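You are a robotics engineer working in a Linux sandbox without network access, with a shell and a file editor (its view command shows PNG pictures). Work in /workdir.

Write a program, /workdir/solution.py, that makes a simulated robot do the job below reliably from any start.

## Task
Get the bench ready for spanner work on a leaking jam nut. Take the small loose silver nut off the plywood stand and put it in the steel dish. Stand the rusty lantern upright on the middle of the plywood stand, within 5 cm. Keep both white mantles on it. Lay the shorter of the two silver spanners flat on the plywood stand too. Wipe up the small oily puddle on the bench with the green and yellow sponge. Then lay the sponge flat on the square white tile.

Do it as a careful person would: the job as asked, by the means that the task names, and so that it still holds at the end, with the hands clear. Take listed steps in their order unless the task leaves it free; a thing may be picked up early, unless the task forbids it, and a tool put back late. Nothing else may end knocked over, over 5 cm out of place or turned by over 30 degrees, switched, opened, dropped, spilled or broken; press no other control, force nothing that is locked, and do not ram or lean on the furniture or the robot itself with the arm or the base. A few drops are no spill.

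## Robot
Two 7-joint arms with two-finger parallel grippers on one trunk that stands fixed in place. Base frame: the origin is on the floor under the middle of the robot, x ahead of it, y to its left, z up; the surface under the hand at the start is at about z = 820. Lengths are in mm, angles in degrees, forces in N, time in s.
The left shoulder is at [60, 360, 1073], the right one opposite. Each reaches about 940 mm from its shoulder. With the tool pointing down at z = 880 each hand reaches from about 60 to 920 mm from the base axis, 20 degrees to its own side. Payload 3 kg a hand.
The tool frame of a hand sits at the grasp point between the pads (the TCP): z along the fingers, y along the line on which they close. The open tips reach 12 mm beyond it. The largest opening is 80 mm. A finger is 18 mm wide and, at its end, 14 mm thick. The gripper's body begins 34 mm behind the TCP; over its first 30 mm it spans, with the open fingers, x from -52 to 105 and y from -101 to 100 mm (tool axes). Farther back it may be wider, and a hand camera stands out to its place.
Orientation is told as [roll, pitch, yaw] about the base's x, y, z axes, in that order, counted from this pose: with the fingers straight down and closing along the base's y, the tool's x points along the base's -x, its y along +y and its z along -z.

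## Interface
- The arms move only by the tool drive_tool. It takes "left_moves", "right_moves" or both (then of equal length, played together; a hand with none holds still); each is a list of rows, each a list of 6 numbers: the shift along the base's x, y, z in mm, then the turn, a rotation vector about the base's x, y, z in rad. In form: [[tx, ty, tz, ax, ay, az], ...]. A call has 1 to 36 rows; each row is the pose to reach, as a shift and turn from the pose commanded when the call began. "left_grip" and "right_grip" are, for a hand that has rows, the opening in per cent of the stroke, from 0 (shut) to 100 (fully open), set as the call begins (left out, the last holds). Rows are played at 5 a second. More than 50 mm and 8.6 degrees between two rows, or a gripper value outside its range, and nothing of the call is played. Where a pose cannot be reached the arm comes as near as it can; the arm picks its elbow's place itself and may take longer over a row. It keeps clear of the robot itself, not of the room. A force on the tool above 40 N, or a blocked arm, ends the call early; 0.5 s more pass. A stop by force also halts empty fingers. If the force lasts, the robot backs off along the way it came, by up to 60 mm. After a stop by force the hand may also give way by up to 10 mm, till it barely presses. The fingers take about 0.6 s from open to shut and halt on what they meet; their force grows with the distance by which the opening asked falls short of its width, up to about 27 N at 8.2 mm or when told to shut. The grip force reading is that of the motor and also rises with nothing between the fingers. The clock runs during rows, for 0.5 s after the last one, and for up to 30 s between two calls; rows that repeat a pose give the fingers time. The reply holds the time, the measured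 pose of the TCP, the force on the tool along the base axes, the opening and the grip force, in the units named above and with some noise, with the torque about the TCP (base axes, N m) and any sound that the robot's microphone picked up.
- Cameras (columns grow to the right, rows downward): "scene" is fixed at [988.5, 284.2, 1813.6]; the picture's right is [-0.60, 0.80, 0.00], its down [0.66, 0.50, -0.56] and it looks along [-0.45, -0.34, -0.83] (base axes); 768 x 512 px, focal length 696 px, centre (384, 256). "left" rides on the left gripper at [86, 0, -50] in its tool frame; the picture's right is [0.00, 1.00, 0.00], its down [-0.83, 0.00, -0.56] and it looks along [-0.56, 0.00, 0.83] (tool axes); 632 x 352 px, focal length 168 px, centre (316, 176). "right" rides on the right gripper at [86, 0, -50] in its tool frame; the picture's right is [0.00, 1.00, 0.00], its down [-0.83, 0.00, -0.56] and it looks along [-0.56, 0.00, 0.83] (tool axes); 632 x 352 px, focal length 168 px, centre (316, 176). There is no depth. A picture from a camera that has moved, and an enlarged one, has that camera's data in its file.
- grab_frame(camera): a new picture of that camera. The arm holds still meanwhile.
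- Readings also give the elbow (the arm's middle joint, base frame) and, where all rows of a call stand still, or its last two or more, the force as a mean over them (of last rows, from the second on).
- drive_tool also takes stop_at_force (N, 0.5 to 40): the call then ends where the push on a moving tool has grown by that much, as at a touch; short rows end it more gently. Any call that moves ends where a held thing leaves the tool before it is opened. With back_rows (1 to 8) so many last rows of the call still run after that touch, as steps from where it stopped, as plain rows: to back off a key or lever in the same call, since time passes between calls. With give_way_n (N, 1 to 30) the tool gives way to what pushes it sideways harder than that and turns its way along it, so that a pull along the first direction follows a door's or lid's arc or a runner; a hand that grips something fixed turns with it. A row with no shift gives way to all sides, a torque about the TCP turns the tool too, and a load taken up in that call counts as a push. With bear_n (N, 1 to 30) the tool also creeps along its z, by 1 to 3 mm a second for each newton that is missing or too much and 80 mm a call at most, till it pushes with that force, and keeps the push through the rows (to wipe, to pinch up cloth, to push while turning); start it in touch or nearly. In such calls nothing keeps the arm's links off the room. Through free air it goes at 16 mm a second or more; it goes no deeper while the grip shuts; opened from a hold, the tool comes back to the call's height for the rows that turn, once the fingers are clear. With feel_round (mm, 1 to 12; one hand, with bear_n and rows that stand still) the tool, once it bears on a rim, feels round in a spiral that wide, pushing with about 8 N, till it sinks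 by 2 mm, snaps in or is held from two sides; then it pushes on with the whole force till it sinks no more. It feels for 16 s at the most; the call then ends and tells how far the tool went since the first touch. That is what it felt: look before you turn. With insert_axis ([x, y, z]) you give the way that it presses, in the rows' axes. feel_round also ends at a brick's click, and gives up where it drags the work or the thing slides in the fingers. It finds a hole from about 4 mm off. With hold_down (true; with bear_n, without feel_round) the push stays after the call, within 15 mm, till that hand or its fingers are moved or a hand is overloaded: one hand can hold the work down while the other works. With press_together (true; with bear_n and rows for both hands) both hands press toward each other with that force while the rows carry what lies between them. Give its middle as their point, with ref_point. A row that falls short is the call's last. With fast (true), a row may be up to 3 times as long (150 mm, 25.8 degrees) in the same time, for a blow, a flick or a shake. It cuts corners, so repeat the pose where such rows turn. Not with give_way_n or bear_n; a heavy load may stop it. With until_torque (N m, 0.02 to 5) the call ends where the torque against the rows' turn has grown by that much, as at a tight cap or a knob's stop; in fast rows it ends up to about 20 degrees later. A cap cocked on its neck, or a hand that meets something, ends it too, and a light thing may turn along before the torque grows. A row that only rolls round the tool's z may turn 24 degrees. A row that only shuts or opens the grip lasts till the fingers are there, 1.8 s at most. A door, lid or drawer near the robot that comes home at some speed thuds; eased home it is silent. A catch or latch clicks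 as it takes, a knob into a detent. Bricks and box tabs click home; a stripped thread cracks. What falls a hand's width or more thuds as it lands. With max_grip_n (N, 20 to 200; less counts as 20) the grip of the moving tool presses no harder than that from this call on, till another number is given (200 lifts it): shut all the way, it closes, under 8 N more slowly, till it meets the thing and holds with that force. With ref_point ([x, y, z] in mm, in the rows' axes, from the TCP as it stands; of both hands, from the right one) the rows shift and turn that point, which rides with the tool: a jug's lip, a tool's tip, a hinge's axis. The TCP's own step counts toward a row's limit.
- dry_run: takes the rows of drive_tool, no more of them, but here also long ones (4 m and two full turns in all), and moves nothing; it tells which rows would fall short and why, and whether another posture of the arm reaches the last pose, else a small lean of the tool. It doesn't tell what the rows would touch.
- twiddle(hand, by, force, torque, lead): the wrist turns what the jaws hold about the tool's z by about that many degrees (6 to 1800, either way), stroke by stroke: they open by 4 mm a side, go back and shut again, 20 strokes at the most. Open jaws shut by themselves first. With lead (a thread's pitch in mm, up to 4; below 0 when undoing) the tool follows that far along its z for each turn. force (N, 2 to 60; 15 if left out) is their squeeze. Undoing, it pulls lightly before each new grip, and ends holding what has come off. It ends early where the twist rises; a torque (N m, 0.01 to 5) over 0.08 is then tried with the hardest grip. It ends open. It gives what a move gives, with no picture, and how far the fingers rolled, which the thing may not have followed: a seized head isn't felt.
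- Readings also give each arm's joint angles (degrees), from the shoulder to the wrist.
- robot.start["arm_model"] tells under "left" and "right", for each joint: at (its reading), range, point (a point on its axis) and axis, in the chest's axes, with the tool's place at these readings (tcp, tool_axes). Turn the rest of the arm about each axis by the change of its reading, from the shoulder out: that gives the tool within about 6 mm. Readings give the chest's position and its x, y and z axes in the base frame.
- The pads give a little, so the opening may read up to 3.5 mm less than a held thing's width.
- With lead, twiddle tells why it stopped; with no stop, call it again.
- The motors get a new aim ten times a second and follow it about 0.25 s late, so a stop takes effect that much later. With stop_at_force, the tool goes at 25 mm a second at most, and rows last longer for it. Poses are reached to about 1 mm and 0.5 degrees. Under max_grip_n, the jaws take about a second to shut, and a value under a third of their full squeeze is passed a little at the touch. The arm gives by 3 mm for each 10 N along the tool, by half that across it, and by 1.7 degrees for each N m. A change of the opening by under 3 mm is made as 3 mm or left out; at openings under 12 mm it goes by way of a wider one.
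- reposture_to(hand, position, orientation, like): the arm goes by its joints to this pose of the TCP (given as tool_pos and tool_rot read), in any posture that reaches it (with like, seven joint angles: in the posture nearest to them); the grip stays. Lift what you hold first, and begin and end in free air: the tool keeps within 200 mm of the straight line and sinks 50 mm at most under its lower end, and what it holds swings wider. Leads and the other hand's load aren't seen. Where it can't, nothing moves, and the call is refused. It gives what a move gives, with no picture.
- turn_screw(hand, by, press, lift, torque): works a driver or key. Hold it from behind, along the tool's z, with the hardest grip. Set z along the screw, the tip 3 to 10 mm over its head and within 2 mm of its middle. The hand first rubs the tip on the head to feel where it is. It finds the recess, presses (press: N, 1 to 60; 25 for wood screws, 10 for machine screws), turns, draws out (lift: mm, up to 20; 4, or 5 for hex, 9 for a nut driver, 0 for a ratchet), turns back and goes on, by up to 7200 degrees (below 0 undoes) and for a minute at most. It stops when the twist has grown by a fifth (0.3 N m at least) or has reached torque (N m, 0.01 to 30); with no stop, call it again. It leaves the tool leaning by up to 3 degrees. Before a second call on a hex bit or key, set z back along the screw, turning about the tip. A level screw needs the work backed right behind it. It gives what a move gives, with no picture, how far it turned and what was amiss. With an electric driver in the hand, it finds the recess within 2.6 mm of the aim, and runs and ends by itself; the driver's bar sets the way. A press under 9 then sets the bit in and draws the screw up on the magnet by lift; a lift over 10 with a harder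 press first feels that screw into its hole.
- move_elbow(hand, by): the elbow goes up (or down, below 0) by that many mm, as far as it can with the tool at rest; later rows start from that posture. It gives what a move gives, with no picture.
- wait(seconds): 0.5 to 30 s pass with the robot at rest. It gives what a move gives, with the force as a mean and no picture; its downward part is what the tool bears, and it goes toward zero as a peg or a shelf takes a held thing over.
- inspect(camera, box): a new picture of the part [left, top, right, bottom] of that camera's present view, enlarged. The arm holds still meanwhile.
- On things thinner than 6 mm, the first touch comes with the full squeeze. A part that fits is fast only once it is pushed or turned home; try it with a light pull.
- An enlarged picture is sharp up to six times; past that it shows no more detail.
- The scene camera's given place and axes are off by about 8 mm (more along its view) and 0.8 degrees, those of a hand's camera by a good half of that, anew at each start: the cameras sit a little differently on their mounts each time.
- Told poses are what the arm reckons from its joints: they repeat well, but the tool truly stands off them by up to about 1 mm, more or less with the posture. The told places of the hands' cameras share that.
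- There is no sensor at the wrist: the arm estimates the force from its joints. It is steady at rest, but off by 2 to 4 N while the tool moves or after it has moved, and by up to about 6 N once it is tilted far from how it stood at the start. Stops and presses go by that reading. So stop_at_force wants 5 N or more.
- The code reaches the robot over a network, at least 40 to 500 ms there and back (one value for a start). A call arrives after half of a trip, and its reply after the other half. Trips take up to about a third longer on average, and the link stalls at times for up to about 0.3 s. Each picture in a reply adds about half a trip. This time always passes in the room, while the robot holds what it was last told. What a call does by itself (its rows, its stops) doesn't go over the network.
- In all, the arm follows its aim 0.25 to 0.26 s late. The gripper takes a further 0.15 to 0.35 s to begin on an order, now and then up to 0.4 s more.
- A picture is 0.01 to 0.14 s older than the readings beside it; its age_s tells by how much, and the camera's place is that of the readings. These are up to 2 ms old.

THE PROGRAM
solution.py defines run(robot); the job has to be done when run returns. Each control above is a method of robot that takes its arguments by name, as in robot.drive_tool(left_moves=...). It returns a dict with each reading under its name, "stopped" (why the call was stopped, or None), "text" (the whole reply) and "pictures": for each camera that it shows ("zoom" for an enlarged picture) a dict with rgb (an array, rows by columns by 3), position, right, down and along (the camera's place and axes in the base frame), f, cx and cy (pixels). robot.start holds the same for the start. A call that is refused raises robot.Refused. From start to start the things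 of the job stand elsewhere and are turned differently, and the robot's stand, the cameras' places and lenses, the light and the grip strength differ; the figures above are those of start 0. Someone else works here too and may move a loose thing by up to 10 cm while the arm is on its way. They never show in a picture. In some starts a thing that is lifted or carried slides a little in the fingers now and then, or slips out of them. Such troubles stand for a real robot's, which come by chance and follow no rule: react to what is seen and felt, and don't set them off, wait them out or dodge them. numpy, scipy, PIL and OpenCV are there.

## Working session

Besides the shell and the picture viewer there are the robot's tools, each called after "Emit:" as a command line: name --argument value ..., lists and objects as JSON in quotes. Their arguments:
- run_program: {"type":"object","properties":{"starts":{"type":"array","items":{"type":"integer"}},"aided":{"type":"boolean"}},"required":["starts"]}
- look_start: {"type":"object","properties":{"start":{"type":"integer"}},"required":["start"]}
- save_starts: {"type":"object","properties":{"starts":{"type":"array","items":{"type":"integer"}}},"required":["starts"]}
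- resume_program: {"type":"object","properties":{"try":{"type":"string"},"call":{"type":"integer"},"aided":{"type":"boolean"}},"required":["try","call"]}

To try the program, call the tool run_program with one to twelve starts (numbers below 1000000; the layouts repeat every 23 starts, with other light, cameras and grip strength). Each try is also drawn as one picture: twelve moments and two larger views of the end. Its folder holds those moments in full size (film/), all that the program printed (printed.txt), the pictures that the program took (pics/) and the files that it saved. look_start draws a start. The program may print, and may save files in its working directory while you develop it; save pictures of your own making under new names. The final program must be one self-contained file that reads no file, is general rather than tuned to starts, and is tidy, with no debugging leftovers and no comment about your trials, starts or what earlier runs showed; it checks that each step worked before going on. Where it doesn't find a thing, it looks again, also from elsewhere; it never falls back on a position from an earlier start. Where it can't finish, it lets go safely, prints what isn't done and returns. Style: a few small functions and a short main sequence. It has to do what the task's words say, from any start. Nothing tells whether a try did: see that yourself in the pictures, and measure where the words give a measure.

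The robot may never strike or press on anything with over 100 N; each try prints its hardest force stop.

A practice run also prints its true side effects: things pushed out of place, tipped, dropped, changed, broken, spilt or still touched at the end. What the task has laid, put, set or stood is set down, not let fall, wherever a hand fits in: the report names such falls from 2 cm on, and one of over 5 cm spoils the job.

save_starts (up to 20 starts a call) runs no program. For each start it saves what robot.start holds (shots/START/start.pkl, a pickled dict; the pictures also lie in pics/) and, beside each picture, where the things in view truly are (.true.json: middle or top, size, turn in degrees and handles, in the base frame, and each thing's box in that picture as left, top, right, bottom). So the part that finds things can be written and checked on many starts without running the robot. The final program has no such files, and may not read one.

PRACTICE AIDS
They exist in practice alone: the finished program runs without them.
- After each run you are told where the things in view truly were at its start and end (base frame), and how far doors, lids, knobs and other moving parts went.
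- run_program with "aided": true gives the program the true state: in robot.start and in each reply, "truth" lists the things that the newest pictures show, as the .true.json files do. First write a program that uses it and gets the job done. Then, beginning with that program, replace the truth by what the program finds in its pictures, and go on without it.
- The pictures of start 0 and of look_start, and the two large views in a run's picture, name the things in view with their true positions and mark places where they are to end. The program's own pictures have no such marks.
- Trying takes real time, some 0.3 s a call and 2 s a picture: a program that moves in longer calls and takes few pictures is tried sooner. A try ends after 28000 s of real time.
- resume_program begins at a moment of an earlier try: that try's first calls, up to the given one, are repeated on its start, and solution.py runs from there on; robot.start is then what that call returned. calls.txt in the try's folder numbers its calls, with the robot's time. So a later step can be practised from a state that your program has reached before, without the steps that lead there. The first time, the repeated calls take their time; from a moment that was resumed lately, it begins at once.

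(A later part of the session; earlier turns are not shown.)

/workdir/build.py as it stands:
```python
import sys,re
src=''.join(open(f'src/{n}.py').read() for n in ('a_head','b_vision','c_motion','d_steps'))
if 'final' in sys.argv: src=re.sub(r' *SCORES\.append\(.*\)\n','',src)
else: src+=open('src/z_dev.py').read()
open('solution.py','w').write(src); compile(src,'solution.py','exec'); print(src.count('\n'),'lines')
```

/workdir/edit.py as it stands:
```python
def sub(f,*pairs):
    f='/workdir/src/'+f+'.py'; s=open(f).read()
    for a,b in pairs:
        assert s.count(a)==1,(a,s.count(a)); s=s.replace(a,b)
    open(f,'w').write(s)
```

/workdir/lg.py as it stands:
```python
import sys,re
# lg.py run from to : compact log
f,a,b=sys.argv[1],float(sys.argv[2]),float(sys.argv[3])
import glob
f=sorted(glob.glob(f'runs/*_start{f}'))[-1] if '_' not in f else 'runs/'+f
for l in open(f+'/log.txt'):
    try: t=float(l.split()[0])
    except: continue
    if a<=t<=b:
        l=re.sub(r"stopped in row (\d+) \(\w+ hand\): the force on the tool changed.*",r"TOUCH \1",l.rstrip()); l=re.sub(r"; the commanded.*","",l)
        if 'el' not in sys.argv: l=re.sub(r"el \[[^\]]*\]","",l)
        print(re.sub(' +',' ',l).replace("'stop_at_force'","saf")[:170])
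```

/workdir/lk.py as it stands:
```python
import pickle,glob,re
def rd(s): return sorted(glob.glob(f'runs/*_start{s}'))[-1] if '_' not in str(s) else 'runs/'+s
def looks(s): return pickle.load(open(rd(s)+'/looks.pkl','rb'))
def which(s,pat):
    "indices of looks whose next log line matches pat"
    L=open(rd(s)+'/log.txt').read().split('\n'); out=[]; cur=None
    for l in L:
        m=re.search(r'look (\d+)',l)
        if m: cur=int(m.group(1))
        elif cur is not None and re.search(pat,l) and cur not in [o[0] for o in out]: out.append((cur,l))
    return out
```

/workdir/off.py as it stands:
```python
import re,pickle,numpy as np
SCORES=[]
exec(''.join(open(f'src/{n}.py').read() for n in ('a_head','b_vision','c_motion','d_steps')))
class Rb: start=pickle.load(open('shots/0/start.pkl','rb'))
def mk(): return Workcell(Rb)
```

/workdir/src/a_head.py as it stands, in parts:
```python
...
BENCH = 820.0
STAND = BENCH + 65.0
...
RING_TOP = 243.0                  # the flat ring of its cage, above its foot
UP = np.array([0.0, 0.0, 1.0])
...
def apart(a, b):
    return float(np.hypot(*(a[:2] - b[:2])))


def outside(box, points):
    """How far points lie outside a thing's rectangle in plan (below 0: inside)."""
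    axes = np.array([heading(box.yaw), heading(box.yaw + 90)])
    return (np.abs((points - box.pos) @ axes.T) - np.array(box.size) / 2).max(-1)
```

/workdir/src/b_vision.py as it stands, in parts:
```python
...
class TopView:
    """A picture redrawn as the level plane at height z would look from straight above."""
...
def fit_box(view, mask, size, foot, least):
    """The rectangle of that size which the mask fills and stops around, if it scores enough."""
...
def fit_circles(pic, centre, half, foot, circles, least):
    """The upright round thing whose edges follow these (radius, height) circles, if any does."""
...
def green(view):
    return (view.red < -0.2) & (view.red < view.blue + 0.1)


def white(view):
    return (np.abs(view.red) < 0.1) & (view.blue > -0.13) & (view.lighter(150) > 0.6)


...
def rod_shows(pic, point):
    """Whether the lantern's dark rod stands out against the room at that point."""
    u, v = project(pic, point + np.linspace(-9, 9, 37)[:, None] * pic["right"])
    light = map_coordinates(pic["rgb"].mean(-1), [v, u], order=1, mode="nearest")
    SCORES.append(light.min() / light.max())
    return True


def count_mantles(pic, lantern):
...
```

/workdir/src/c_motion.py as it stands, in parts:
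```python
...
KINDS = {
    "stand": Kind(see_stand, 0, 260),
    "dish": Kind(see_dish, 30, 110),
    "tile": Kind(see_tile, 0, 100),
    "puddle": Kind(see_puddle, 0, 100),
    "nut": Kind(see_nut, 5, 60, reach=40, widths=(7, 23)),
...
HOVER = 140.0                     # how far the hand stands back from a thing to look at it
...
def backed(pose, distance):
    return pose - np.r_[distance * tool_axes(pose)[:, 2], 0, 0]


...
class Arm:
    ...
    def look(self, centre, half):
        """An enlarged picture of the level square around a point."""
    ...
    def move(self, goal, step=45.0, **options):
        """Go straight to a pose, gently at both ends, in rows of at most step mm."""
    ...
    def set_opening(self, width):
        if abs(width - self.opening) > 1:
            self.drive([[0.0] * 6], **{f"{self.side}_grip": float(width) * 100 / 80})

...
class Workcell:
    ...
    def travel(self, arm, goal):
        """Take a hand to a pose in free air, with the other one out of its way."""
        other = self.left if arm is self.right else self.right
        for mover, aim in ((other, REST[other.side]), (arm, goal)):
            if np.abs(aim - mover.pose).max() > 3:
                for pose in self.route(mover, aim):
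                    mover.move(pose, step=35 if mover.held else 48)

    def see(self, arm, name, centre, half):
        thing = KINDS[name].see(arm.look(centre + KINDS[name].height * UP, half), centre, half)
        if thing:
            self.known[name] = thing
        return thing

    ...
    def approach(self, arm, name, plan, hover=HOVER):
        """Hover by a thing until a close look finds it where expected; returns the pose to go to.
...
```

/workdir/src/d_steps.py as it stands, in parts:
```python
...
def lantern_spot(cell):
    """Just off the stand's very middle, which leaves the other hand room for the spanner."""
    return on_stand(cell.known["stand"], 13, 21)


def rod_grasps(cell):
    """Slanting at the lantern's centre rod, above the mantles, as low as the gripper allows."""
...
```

View /workdir/m.png

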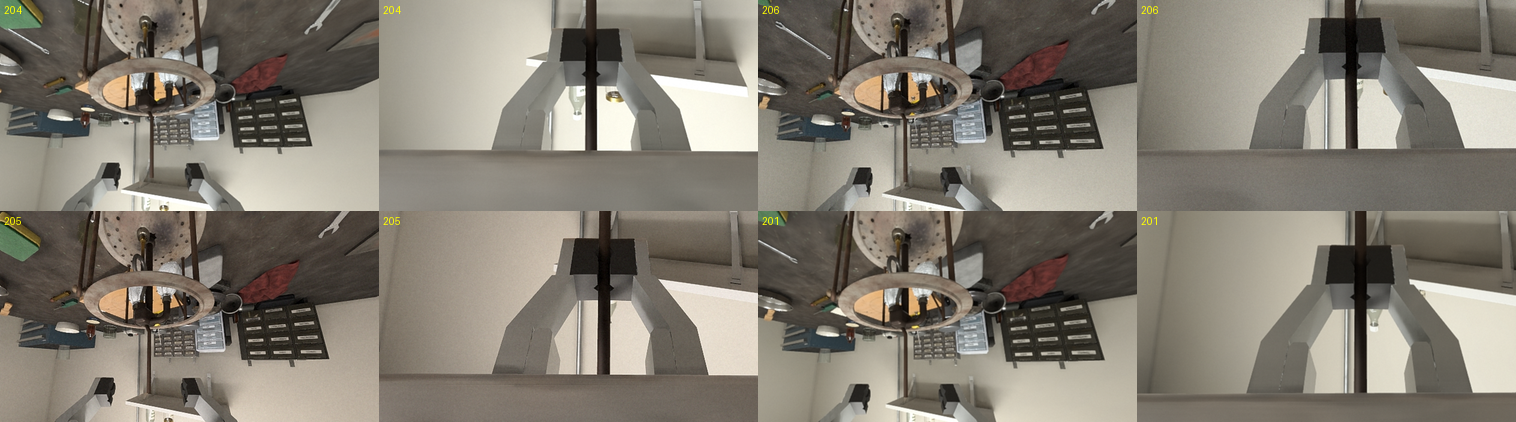

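```bash
cd /workdir && cat > t7.py <<'EOF'
from off import *
from lk import *
import glob,re
data=[]
for r in ['016_start204','016_start206','016_start205','016_start201','009_start200','009_start202','009_start203','009_start207']:
    L=looks(r)
    for i,l in which(r,r'see_lantern \[')[:4]:
        p=np.array(re.search(r'\[(.*?)\]',l).group(1).split(),float)
        data.append((r,i,L[i][0],p,L[i][0]['position'][2]-p[2]-243))
print(len(data))
def sc(c):
    out=[]
    for r,i,pic,p,h in data:
        SCORES.clear(); fit_circles(pic,p,90,p[2],c,0); out.append(SCORES[-1])
    return np.array(out)
H=np.array([d[4] for d in data]); print(np.round(H))
for k,(r0,h0) in enumerate([(57.5,243),(71.5,243)]):
    for dh in (-3,-2,-1,0,1):
        print(k,dh,[ "%.2f/%.2f/%.2f"%(s[H<80].mean(),s[(H>=80)&(H<200)].mean(),s[H>=200].mean()) for s in (sc([(r0+dr,h0+dh)]) for dr in (-1,-0.5,0,0.5,1))])
EOF
python t7.py
```

```text
27
[275. 103.  61. 275. 105.  62. 104. 273. 101.  57. 269. 268.  97.  56.
  98. 270. 127. 128. 267. 123. 126. 270. 125. 125. 273. 126. 125.]
0 -3 ['0.37/0.47/0.46', '0.37/0.52/0.50', '0.39/0.61/0.53', '0.41/0.67/0.54', '0.45/0.68/0.55']
0 -2 ['0.39/0.52/0.48', '0.41/0.60/0.51', '0.45/0.67/0.53', '0.49/0.69/0.55', '0.52/0.67/0.56']
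0 -1 ['0.45/0.60/0.49', '0.49/0.67/0.52', '0.51/0.69/0.54', '0.53/0.67/0.56', '0.52/0.63/0.56']
0 0 ['0.51/0.67/0.51', '0.52/0.70/0.53', '0.52/0.67/0.55', '0.52/0.62/0.56', '0.53/0.60/0.55']
0 1 ['0.53/0.70/0.52', '0.52/0.68/0.54', '0.53/0.62/0.56', '0.53/0.59/0.56', '0.54/0.60/0.55']
1 -3 ['0.39/0.34/0.43', '0.36/0.36/0.47', '0.35/0.42/0.51', '0.37/0.49/0.54', '0.39/0.57/0.54']
1 -2 ['0.35/0.37/0.45', '0.38/0.43/0.50', '0.40/0.50/0.53', '0.43/0.58/0.54', '0.46/0.64/0.53']
1 -1 ['0.41/0.44/0.48', '0.44/0.52/0.52', '0.48/0.60/0.54', '0.51/0.65/0.54', '0.54/0.65/0.53']
1 0 ['0.49/0.53/0.50', '0.53/0.61/0.53', '0.56/0.66/0.54', '0.56/0.64/0.54', '0.55/0.57/0.51']
1 1 ['0.57/0.63/0.52', '0.56/0.66/0.54', '0.55/0.63/0.54', '0.51/0.55/0.53', '0.47/0.46/0.50']
```

```bash
cd /workdir && cat > t8.py <<'EOF'
from off import *
from lk import *
for s in ['016_start204','016_start206','016_start205','016_start201']:
    L=looks(s); i=which(s,'rod_shows')[0][0]; pic,c,h=L[i]
    SCORES.clear()
    for h in range(10,40,2): rod_shows(pic,c+3*pic['axes'][:,2]+h*UP)
    print(np.round(SCORES,2))
print(list(range(10,40,2)))
EOF
python t8.py
```

```text
[0.17 0.16 0.08 0.08 0.08 0.08 0.08 0.09 0.1  0.1  0.11 0.11 0.12 0.39
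 0.93]
[0.07 0.13 0.08 0.08 0.09 0.08 0.08 0.09 0.11 0.1  0.11 0.12 0.1  0.11
 0.88]
[0.13 0.13 0.08 0.07 0.06 0.06 0.07 0.07 0.08 0.09 0.11 0.11 0.11 0.11
 0.84]
[0.13 0.08 0.08 0.08 0.07 0.08 0.08 0.09 0.09 0.1  0.1  0.11 0.12 0.12
 0.11]
[10, 12, 14, 16, 18, 20, 22, 24, 26, 28, 30, 32, 34, 36, 38]
```

```bash
cd /workdir && grep -B1 "left the tool\|slipped" runs/00*/log.txt | grep -v SETBACK | cut -c1-190 | sed 's/el \[[^]]*\]//'
```

```text
runs/008_start112/log.txt-  35.9 l n1 {'left_grip': 0.0} [764.4 133.2 898.5 -17.8 -0.3] op 16.0 gf 19.9 F [0.3 -0.7 2.6]   
runs/008_start112/log.txt:  37.6 l n7  [764.8 134.0 956.7 -17.7 -0.2] op 0.0 gf 16.5 F [1.0 -0.6 1.0]  stopped in row 7 (left hand): the held thing left the tool; the 
--
runs/008_start112/log.txt- 220.3 r n14 {'stop_at_force': 6} [421.4 -38.7 841.6 67.0 7.9] op 80.0 gf 0.1 F [-0.8 0.6 1.9]   
runs/008_start112/log.txt: 221.7 r n1 {'right_grip': 50.0} [421.2 -38.8 842.8 67.0 8.0] op 39.6 gf 6.9 F [-0.3 0.6 2.6]  stopped in row 1 (right hand): the held thing
--
runs/008_start117/log.txt-  27.8 r n1 {'right_grip': 0.0} [745.4 118.2 899.8 35.2 20.3] op 16.6 gf 37.6 F [0.5 0.0 -0.5]   
runs/008_start117/log.txt:  29.2 r n7  [745.4 117.9 944.0 35.2 20.6] op 0.0 gf 29.7 F [2.7 0.4 -1.1]  stopped in row 5 (right hand): the held thing left the tool; the
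--
runs/008_start117/log.txt- 127.4   choose 497 [639.2 -54.0 899.0 35.0 0.0] room 20
runs/008_start117/log.txt: 129.8 r n9  [539.9 -76.3 946.3 71.2 0.2] op 0.0 gf 19.1 F [-1.0 0.6 -1.9]  stopped in row 6 (right hand): the held thing left the tool; the
--
runs/009_start205/log.txt-  65.0 l n15  [451.2 249.5 1215.0 -28.3 40.2] op 4.5 gf 32.9 F [-1.1 -0.4 -8.2]   
runs/009_start205/log.txt:  71.0 l n33  [688.9 59.3 1216.4 -27.8 39.9] op 0.0 gf 24.9 F [-1.6 0.3 0.7]  stopped in row 28 (left hand): the held thing left the tool; th
```

```bash
cd /workdir && python - <<'EOF'
from edit import sub
sub('d_steps',
('''    pose = cell.approach(arm, "lantern", rod_grasps(cell), 110)
    foot, spot = cell.known["lantern"].pos, lantern_spot(cell)
    arm.set_opening(KINDS["lantern"].reach)
    arm.move(backed(pose, 50), step=20)
    seen = cell.see(arm, "lantern", foot, 100)
    if not seen or apart(seen.pos, foot) > 6:
''','''    pose = cell.approach(arm, "lantern", rod_grasps(cell))
    foot, spot = cell.known["lantern"].pos, lantern_spot(cell)
    arm.set_opening(KINDS["lantern"].reach)
    arm.move(backed(pose, 55), step=20)
    ring = fit_circles(arm.look(foot + RING_TOP * UP, 100), foot, 100, foot[2], RING, 0.35)
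    if not ring or apart(ring.pos, foot) > 8:
'''),
('''arm.pose[:3] + 20 * UP):
''','''arm.pose[:3] + 28 * UP):
'''),
('''    cell.approach(cell.left, "lantern", rod_grasps(cell), 110)
    lantern = cell.known["lantern"]
    cell.mantles = count_mantles(cell.left.look(lantern.pos + 200 * UP, 70), lantern)
    return lantern.pos[2] == STAND and apart(lantern.pos, lantern_spot(cell)) < 10
''','''    arm = cell.left
    pose = cell.approach(arm, "lantern", rod_grasps(cell))
    lantern = cell.known["lantern"]
    if lantern.pos[2] != STAND or apart(lantern.pos, lantern_spot(cell)) > 10:
        return False
    for turn in (0, 30, -30):
        # One mantle can hide the other.
        cell.travel(arm, backed(pose + [0, 0, 0, turn, 0], HOVER))
        cell.mantles_on = count_mantles(arm.look(lantern.pos + 200 * UP, 70), lantern) > 1
        if cell.mantles_on:
            break
    return True
'''),
('''(cell.mantles < 2)''','''(not cell.mantles_on)'''),
('''    shows = white(view)[outside(tile, view.points) < 0].mean()
    return bool(sponge) and apart(sponge.pos, tile.pos) < 20 and shows > 0.08
''','''    gap, shows = outside(tile, view.points), white(view)
    return (bool(sponge) and apart(sponge.pos, tile.pos) < 20
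            and shows[gap < 0].mean() > 0.08 and shows[(gap > 5) & (gap < 25)].mean() < 0.08)
'''))
sub('c_motion',('''self.spill, self.wiped, self.mantles = None, False, 2''','''self.spill, self.wiped, self.mantles_on = None, False, True'''))
sub('a_head',('''UP = np''','''RING = [(57.5, RING_TOP), (71.5, RING_TOP)]
UP = np'''))
sub('b_vision',('''[(57.5, RING_TOP), (71.5, RING_TOP)], 0.48)''','''RING, 0.48)'''),
('''    return True


def count''','''    return light.min() < 0.3 * light.max()


def count'''),
('''    view = TopView(pic, centre, half, BENCH + 32)
    yellow = (view.red > 0) & (view.blue < -0.6)
    return (fit_box(view, green(view) & (view.blue < -0.24), (90, 60), BENCH, 0.7)
            or fit_box(view, yellow, (90, 60), BENCH, 0.7))
''','''    for foot in (BENCH, STAND):
        view = TopView(pic, centre, half, foot + 32)
        for face in (green(view) & (view.blue < -0.24), (view.red > 0) & (view.blue < -0.6)):
            sponge = fit_box(view, face, (90, 60), foot, 0.7)
            if sponge:
                return sponge
    return None
'''))
EOF
python build.py
```

```text
919 lines
```

Emit:
run_program --starts '[201,205]' --aided true

```text
start 201: the program ran to its end; ended at 212 s after 108 calls; force stops 0; side effects: none; picture: runs/017_start201/film.png
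truly, at the start (base frame, mm): hood nut middle [814.0, 42.0, 890.0], turned 27.0 degrees; steel parts dish middle [454.0, -491.0, 841.0], turned 7.0 degrees; pressure lantern middle [440.0, 200.0, 987.0], turned -90.0 degrees; plywood work stand top [700.0, -19.0, 885.0], turned -84.0 degrees; five-sixteenths spanner middle [372.0, -167.0, 822.0], turned 3.0 degrees; sponge middle [323.0, -43.0, 836.0]; glue drip tile middle [718.0, -389.0, 823.0], turned 98.0 degrees; lantern bail middle [470.0, 158.0, 938.0], turned to -0.0 degrees (shut 0.0, open 160.0); fuel valve wheel middle [454.0, 124.0, 924.0], turned to 0.0 degrees (shut 0.0, open 180.0); cable tie tail middle [895.0, 15.0, 989.0], turned to -0.0 degrees (shut 0.0, open -80.0); plywood work stand middle [700.0, -19.0, 852.0], turned -84.0 degrees; stove knob middle [800.0, 179.0, 878.0], turned -69.0 degrees; brass hand pump middle [580.0, -330.0, 830.0], turned 90.0 degrees; pump plunger middle [580.0, -400.0, 830.0], slid to 0.0 (shut 0.0, open 90.0); long gas lighter middle [636.0, -433.0, 829.0], turned -90.0 degrees; hard foam pad middle [730.0, 222.0, 840.0], turned -90.0 degrees
truly, at the end (base frame, mm): hood nut middle [453.0, -491.0, 839.0], turned -28.0 degrees; steel parts dish middle [454.0, -491.0, 841.0], turned 7.0 degrees; pressure lantern middle [699.0, 2.0, 1052.0], turned -89.0 degrees; plywood work stand top [700.0, -19.0, 885.0], turned -84.0 degrees; five-sixteenths spanner middle [663.0, -139.0, 887.0], turned 36.0 degrees; sponge middle [714.0, -391.0, 842.0]; glue drip tile middle [718.0, -389.0, 823.0], turned 99.0 degrees
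truly, parts that move: lantern bail turns from 0 (shut) to 160 (open) degrees: -0 at the start, -0 to -0 on the way, -0 at the end; fuel valve wheel turns from 0 (shut) to 180 (open) degrees: 0 at the start, 0 to 0 on the way, 0 at the end; cable tie tail turns from 0 (shut) to -80 (open) degrees: -0 at the start, -0 to -0 on the way, -0 at the end; pump plunger slides from 0 (shut) to 90 (open) mm: 0 at the start, 0 to 0 on the way, 0 at the end; lighter trigger slides from 0 (shut) to 9 (open) mm: -0 at the start, -0 to -0 on the way, -0 at the end; left mantle holder turns from 0 (shut) to 8 (open) degrees: 0 at the start, 0 to 0 on the way, 0 at the end; glue gun trigger turns from 0 (shut) to 16 (open) degrees: -0 at the start, -0 to -0 on the way, -0 at the end; stove case handle turns from 0 (shut) to 90 (open) degrees: -0 at the start, -0 to -0 on the way, -0 at the end
Setback: the fingers missed the spanner
The job is done.

start 205: the program ran to its end; ended at 238 s after 114 calls; force stops 0; side effects: none; picture: runs/017_start205/film.png
truly, at the start (base frame, mm): hood nut middle [712.0, 110.0, 890.0], turned -111.0 degrees; steel parts dish middle [373.0, -398.0, 841.0], turned 103.0 degrees; pressure lantern middle [440.0, 250.0, 987.0], turned -90.0 degrees; plywood work stand top [700.0, 31.0, 885.0], turned -84.0 degrees; five-sixteenths spanner middle [301.0, -206.0, 822.0], turned -85.0 degrees; sponge middle [384.0, -86.0, 836.0]; glue drip tile middle [762.0, -243.0, 823.0], turned 144.0 degrees; right mantle holder middle [451.0, 229.0, 1047.0], turned to 0.0 degrees (shut 0.0, open 8.0); lantern mantle middle [451.0, 231.0, 1023.0], turned -90.0 degrees; lantern mantle middle [451.0, 274.0, 1024.0], turned -90.0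 degrees; looped generator tube middle [430.0, 246.0, 1004.0], turned -90.0 degrees; lantern bail middle [470.0, 208.0, 938.0], turned to -0.0 degrees (shut 0.0, open 160.0); cable tie tail middle [895.0, 65.0, 989.0], turned to -0.0 degrees (shut 0.0, open -80.0); fuel valve wheel middle [454.0, 174.0, 924.0], turned to 0.0 degrees (shut 0.0, open 180.0); stove knob middle [800.0, 229.0, 878.0], turned -69.0 degrees; hard foam pad middle [730.0, 272.0, 840.0], turned -90.0 degrees
truly, at the end (base frame, mm): hood nut middle [374.0, -400.0, 839.0], turned 162.0 degrees; steel parts dish middle [373.0, -398.0, 841.0], turned 103.0 degrees; pressure lantern middle [698.0, 44.0, 1052.0], turned -89.0 degrees; plywood work stand top [700.0, 31.0, 885.0], turned -84.0 degrees; five-sixteenths spanner middle [659.0, -99.0, 887.0], turned 36.0 degrees; sponge middle [773.0, -249.0, 842.0]; glue drip tile middle [762.0, -243.0, 823.0], turned 144.0 degrees
truly, parts that move: right mantle holder turns from 0 (shut) to 8 (open) degrees: 0 at the start, 0 to 0 on the way, 0 at the end; lantern bail turns from 0 (shut) to 160 (open) degrees: -0 at the start, -0 to -0 on the way, -0 at the end; cable tie tail turns from 0 (shut) to -80 (open) degrees: -0 at the start, -0 to -0 on the way, -0 at the end; fuel valve wheel turns from 0 (shut) to 180 (open) degrees: 0 at the start, 0 to 0 on the way, 0 at the end; left mantle holder turns from 0 (shut) to 8 (open) degrees: 0 at the start, 0 to 0 on the way, 0 at the end; glue gun trigger turns from 0 (shut) to 16 (open) degrees: -0 at the start, -0 to -0 on the way, -0 at the end; stove case handle turns from 0 (shut) to 90 (open) degrees: -0 at the start, -0 to -0 on the way, -0 at the end; pump plunger slides from 0 (shut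) to 90 (open) mm: 0 at the start, 0 to 0 on the way, 0 at the end
Setback: stopped in row 7 (right hand): the held thing left the tool; the commanded pose is now the measured one
The job is done.
```

```bash
cd /workdir && for s in 201 205; do echo == $s; python lg.py $s 45 400 | grep "see_lantern\|rod_shows\|SETB\|see_spanner\|count_m\|see_sponge\|see_tile\|bear" | head -40; done;  python lg.py 205 45 400 | grep -B4 -A3 SETB
```

```text
== 201
 51.4 see_lantern [450.3 199.1 820.0] yaw 0.0 [] [0.73] 0.1s
 61.5 rod_shows True [0.1] 0.0s
 77.2 see_lantern [709.6 1.5 885.0] yaw 0.0 [] [0.18 0.66] 0.4s
 77.2 count_mantles 2 [] 0.0s
 83.7 see_spanner [372.0 -168.0 820.0] yaw 1.0 [130.0 8.0] [0.9] 1.1s
 87.9 see_spanner [371.9 -167.7 820.0] yaw 2.0 [130.0 8.0] [0.87] 0.3s
 98.2 SETBACK the fingers missed the spanner
 101.4 see_spanner [369.4 -224.5 820.0] yaw 151.0 [130.0 8.0] [0.87] 0.4s
 105.1 see_spanner [370.0 -223.0 820.0] yaw 150.0 [130.0 8.0] [0.88] 0.9s
 109.1 see_spanner [369.1 -224.2 820.0] yaw 150.0 [130.0 8.0] [0.88] 0.5s
 133.6 see_spanner [662.8 -139.8 885.0] yaw 35.0 [130.0 8.0] [0.06 0.91] 0.6s
 137.6 see_tile [718.0 -391.0 826.0] yaw 9.0 [90.0 90.0] [0.94] 0.2s
 137.6 see_sponge [325.0 -43.0 820.0] yaw 45.0 [90.0 60.0] [0.99] 0.2s
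 141.6 see_sponge [323.8 -43.8 820.0] yaw 45.0 [90.0 60.0] [1.] 0.2s
 168.6 r n15 {'bear_n': 6} [454.9 90.9 839.2 6.0 0.0] op 42.2 gf 6.9 F [0.8 -4.5 4.7] 
 172.2 r n15 {'bear_n': 6} [479.0 -47.1 838.6 6.2 0.1] op 42.2 gf 7.1 F [-0.2 2.2 6.4] 
 175.5 r n14 {'bear_n': 6} [465.0 90.8 838.2 6.1 0.1] op 42.2 gf 6.9 F [0.2 -3.0 6.7] 
 178.9 r n14 {'bear_n': 6} [488.8 -46.7 837.9 6.0 0.3] op 42.2 gf 6.8 F [-0.8 2.8 6.8] 
 185.8 r n15 {'bear_n': 6} [469.4 -47.8 836.5 5.8 0.1] op 42.5 gf 7.6 F [-0.2 4.7 6.9] 
 195.8 see_tile [712.5 -390.5 826.0] yaw 8.0 [90.0 90.0] [0.82] 0.4s
 208.0 see_sponge [715.8 -391.1 820.0] yaw 8.0 [90.0 60.0] [0.92] 0.2s
== 205
 83.2 see_lantern [452.0 249.3 820.0] yaw 0.0 [] [0.69] 0.2s
 94.0 rod_shows True [0.09] 0.0s
 109.5 see_lantern [709.7 43.2 885.0] yaw 0.0 [] [0.18 0.62] 0.4s
 109.5 count_mantles 2 [] 0.0s
 116.0 see_spanner [301.3 -209.3 820.0] yaw 94.0 [130.0 8.0] [0.88] 0.7s
 121.6 see_spanner [298.9 -207.8 820.0] yaw 94.0 [130.0 8.0] [0.87] 0.3s
 150.9 see_spanner [660.0 -99.6 885.0] yaw 35.0 [130.0 8.0] [0.24 0.88] 0.8s
 155.3 see_tile [762.0 -252.0 826.0] yaw 144.0 [90.0 90.0] [0.98] 0.1s
 155.3 see_sponge [386.0 -90.0 820.0] yaw 88.0 [90.0 60.0] [0.99] 0.2s
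 161.1 see_sponge [384.0 -85.5 820.0] yaw 87.0 [90.0 60.0] [1.] 0.3s
 191.9 r n15 {'bear_n': 6} [456.8 140.0 839.5 6.0 0.0] op 42.2 gf 7.1 F [0.4 -4.0 5.7] 
 195.5 r n15 {'bear_n': 6} [479.1 1.3 838.3 6.2 0.1] op 42.2 gf 7.2 F [-0.6 4.5 6.7] 
 199.0 r n14 {'bear_n': 6} [466.7 137.4 837.7 5.9 -0.6] op 42.2 gf 7.4 F [0.4 -5.8 5.3] 
 220.4 see_tile [763.9 -243.0 826.0] yaw 54.0 [90.0 90.0] [0.99] 0.3s
 233.1 see_sponge [775.6 -247.2 820.0] yaw 53.0 [90.0 60.0] [0.86] 0.2s
```

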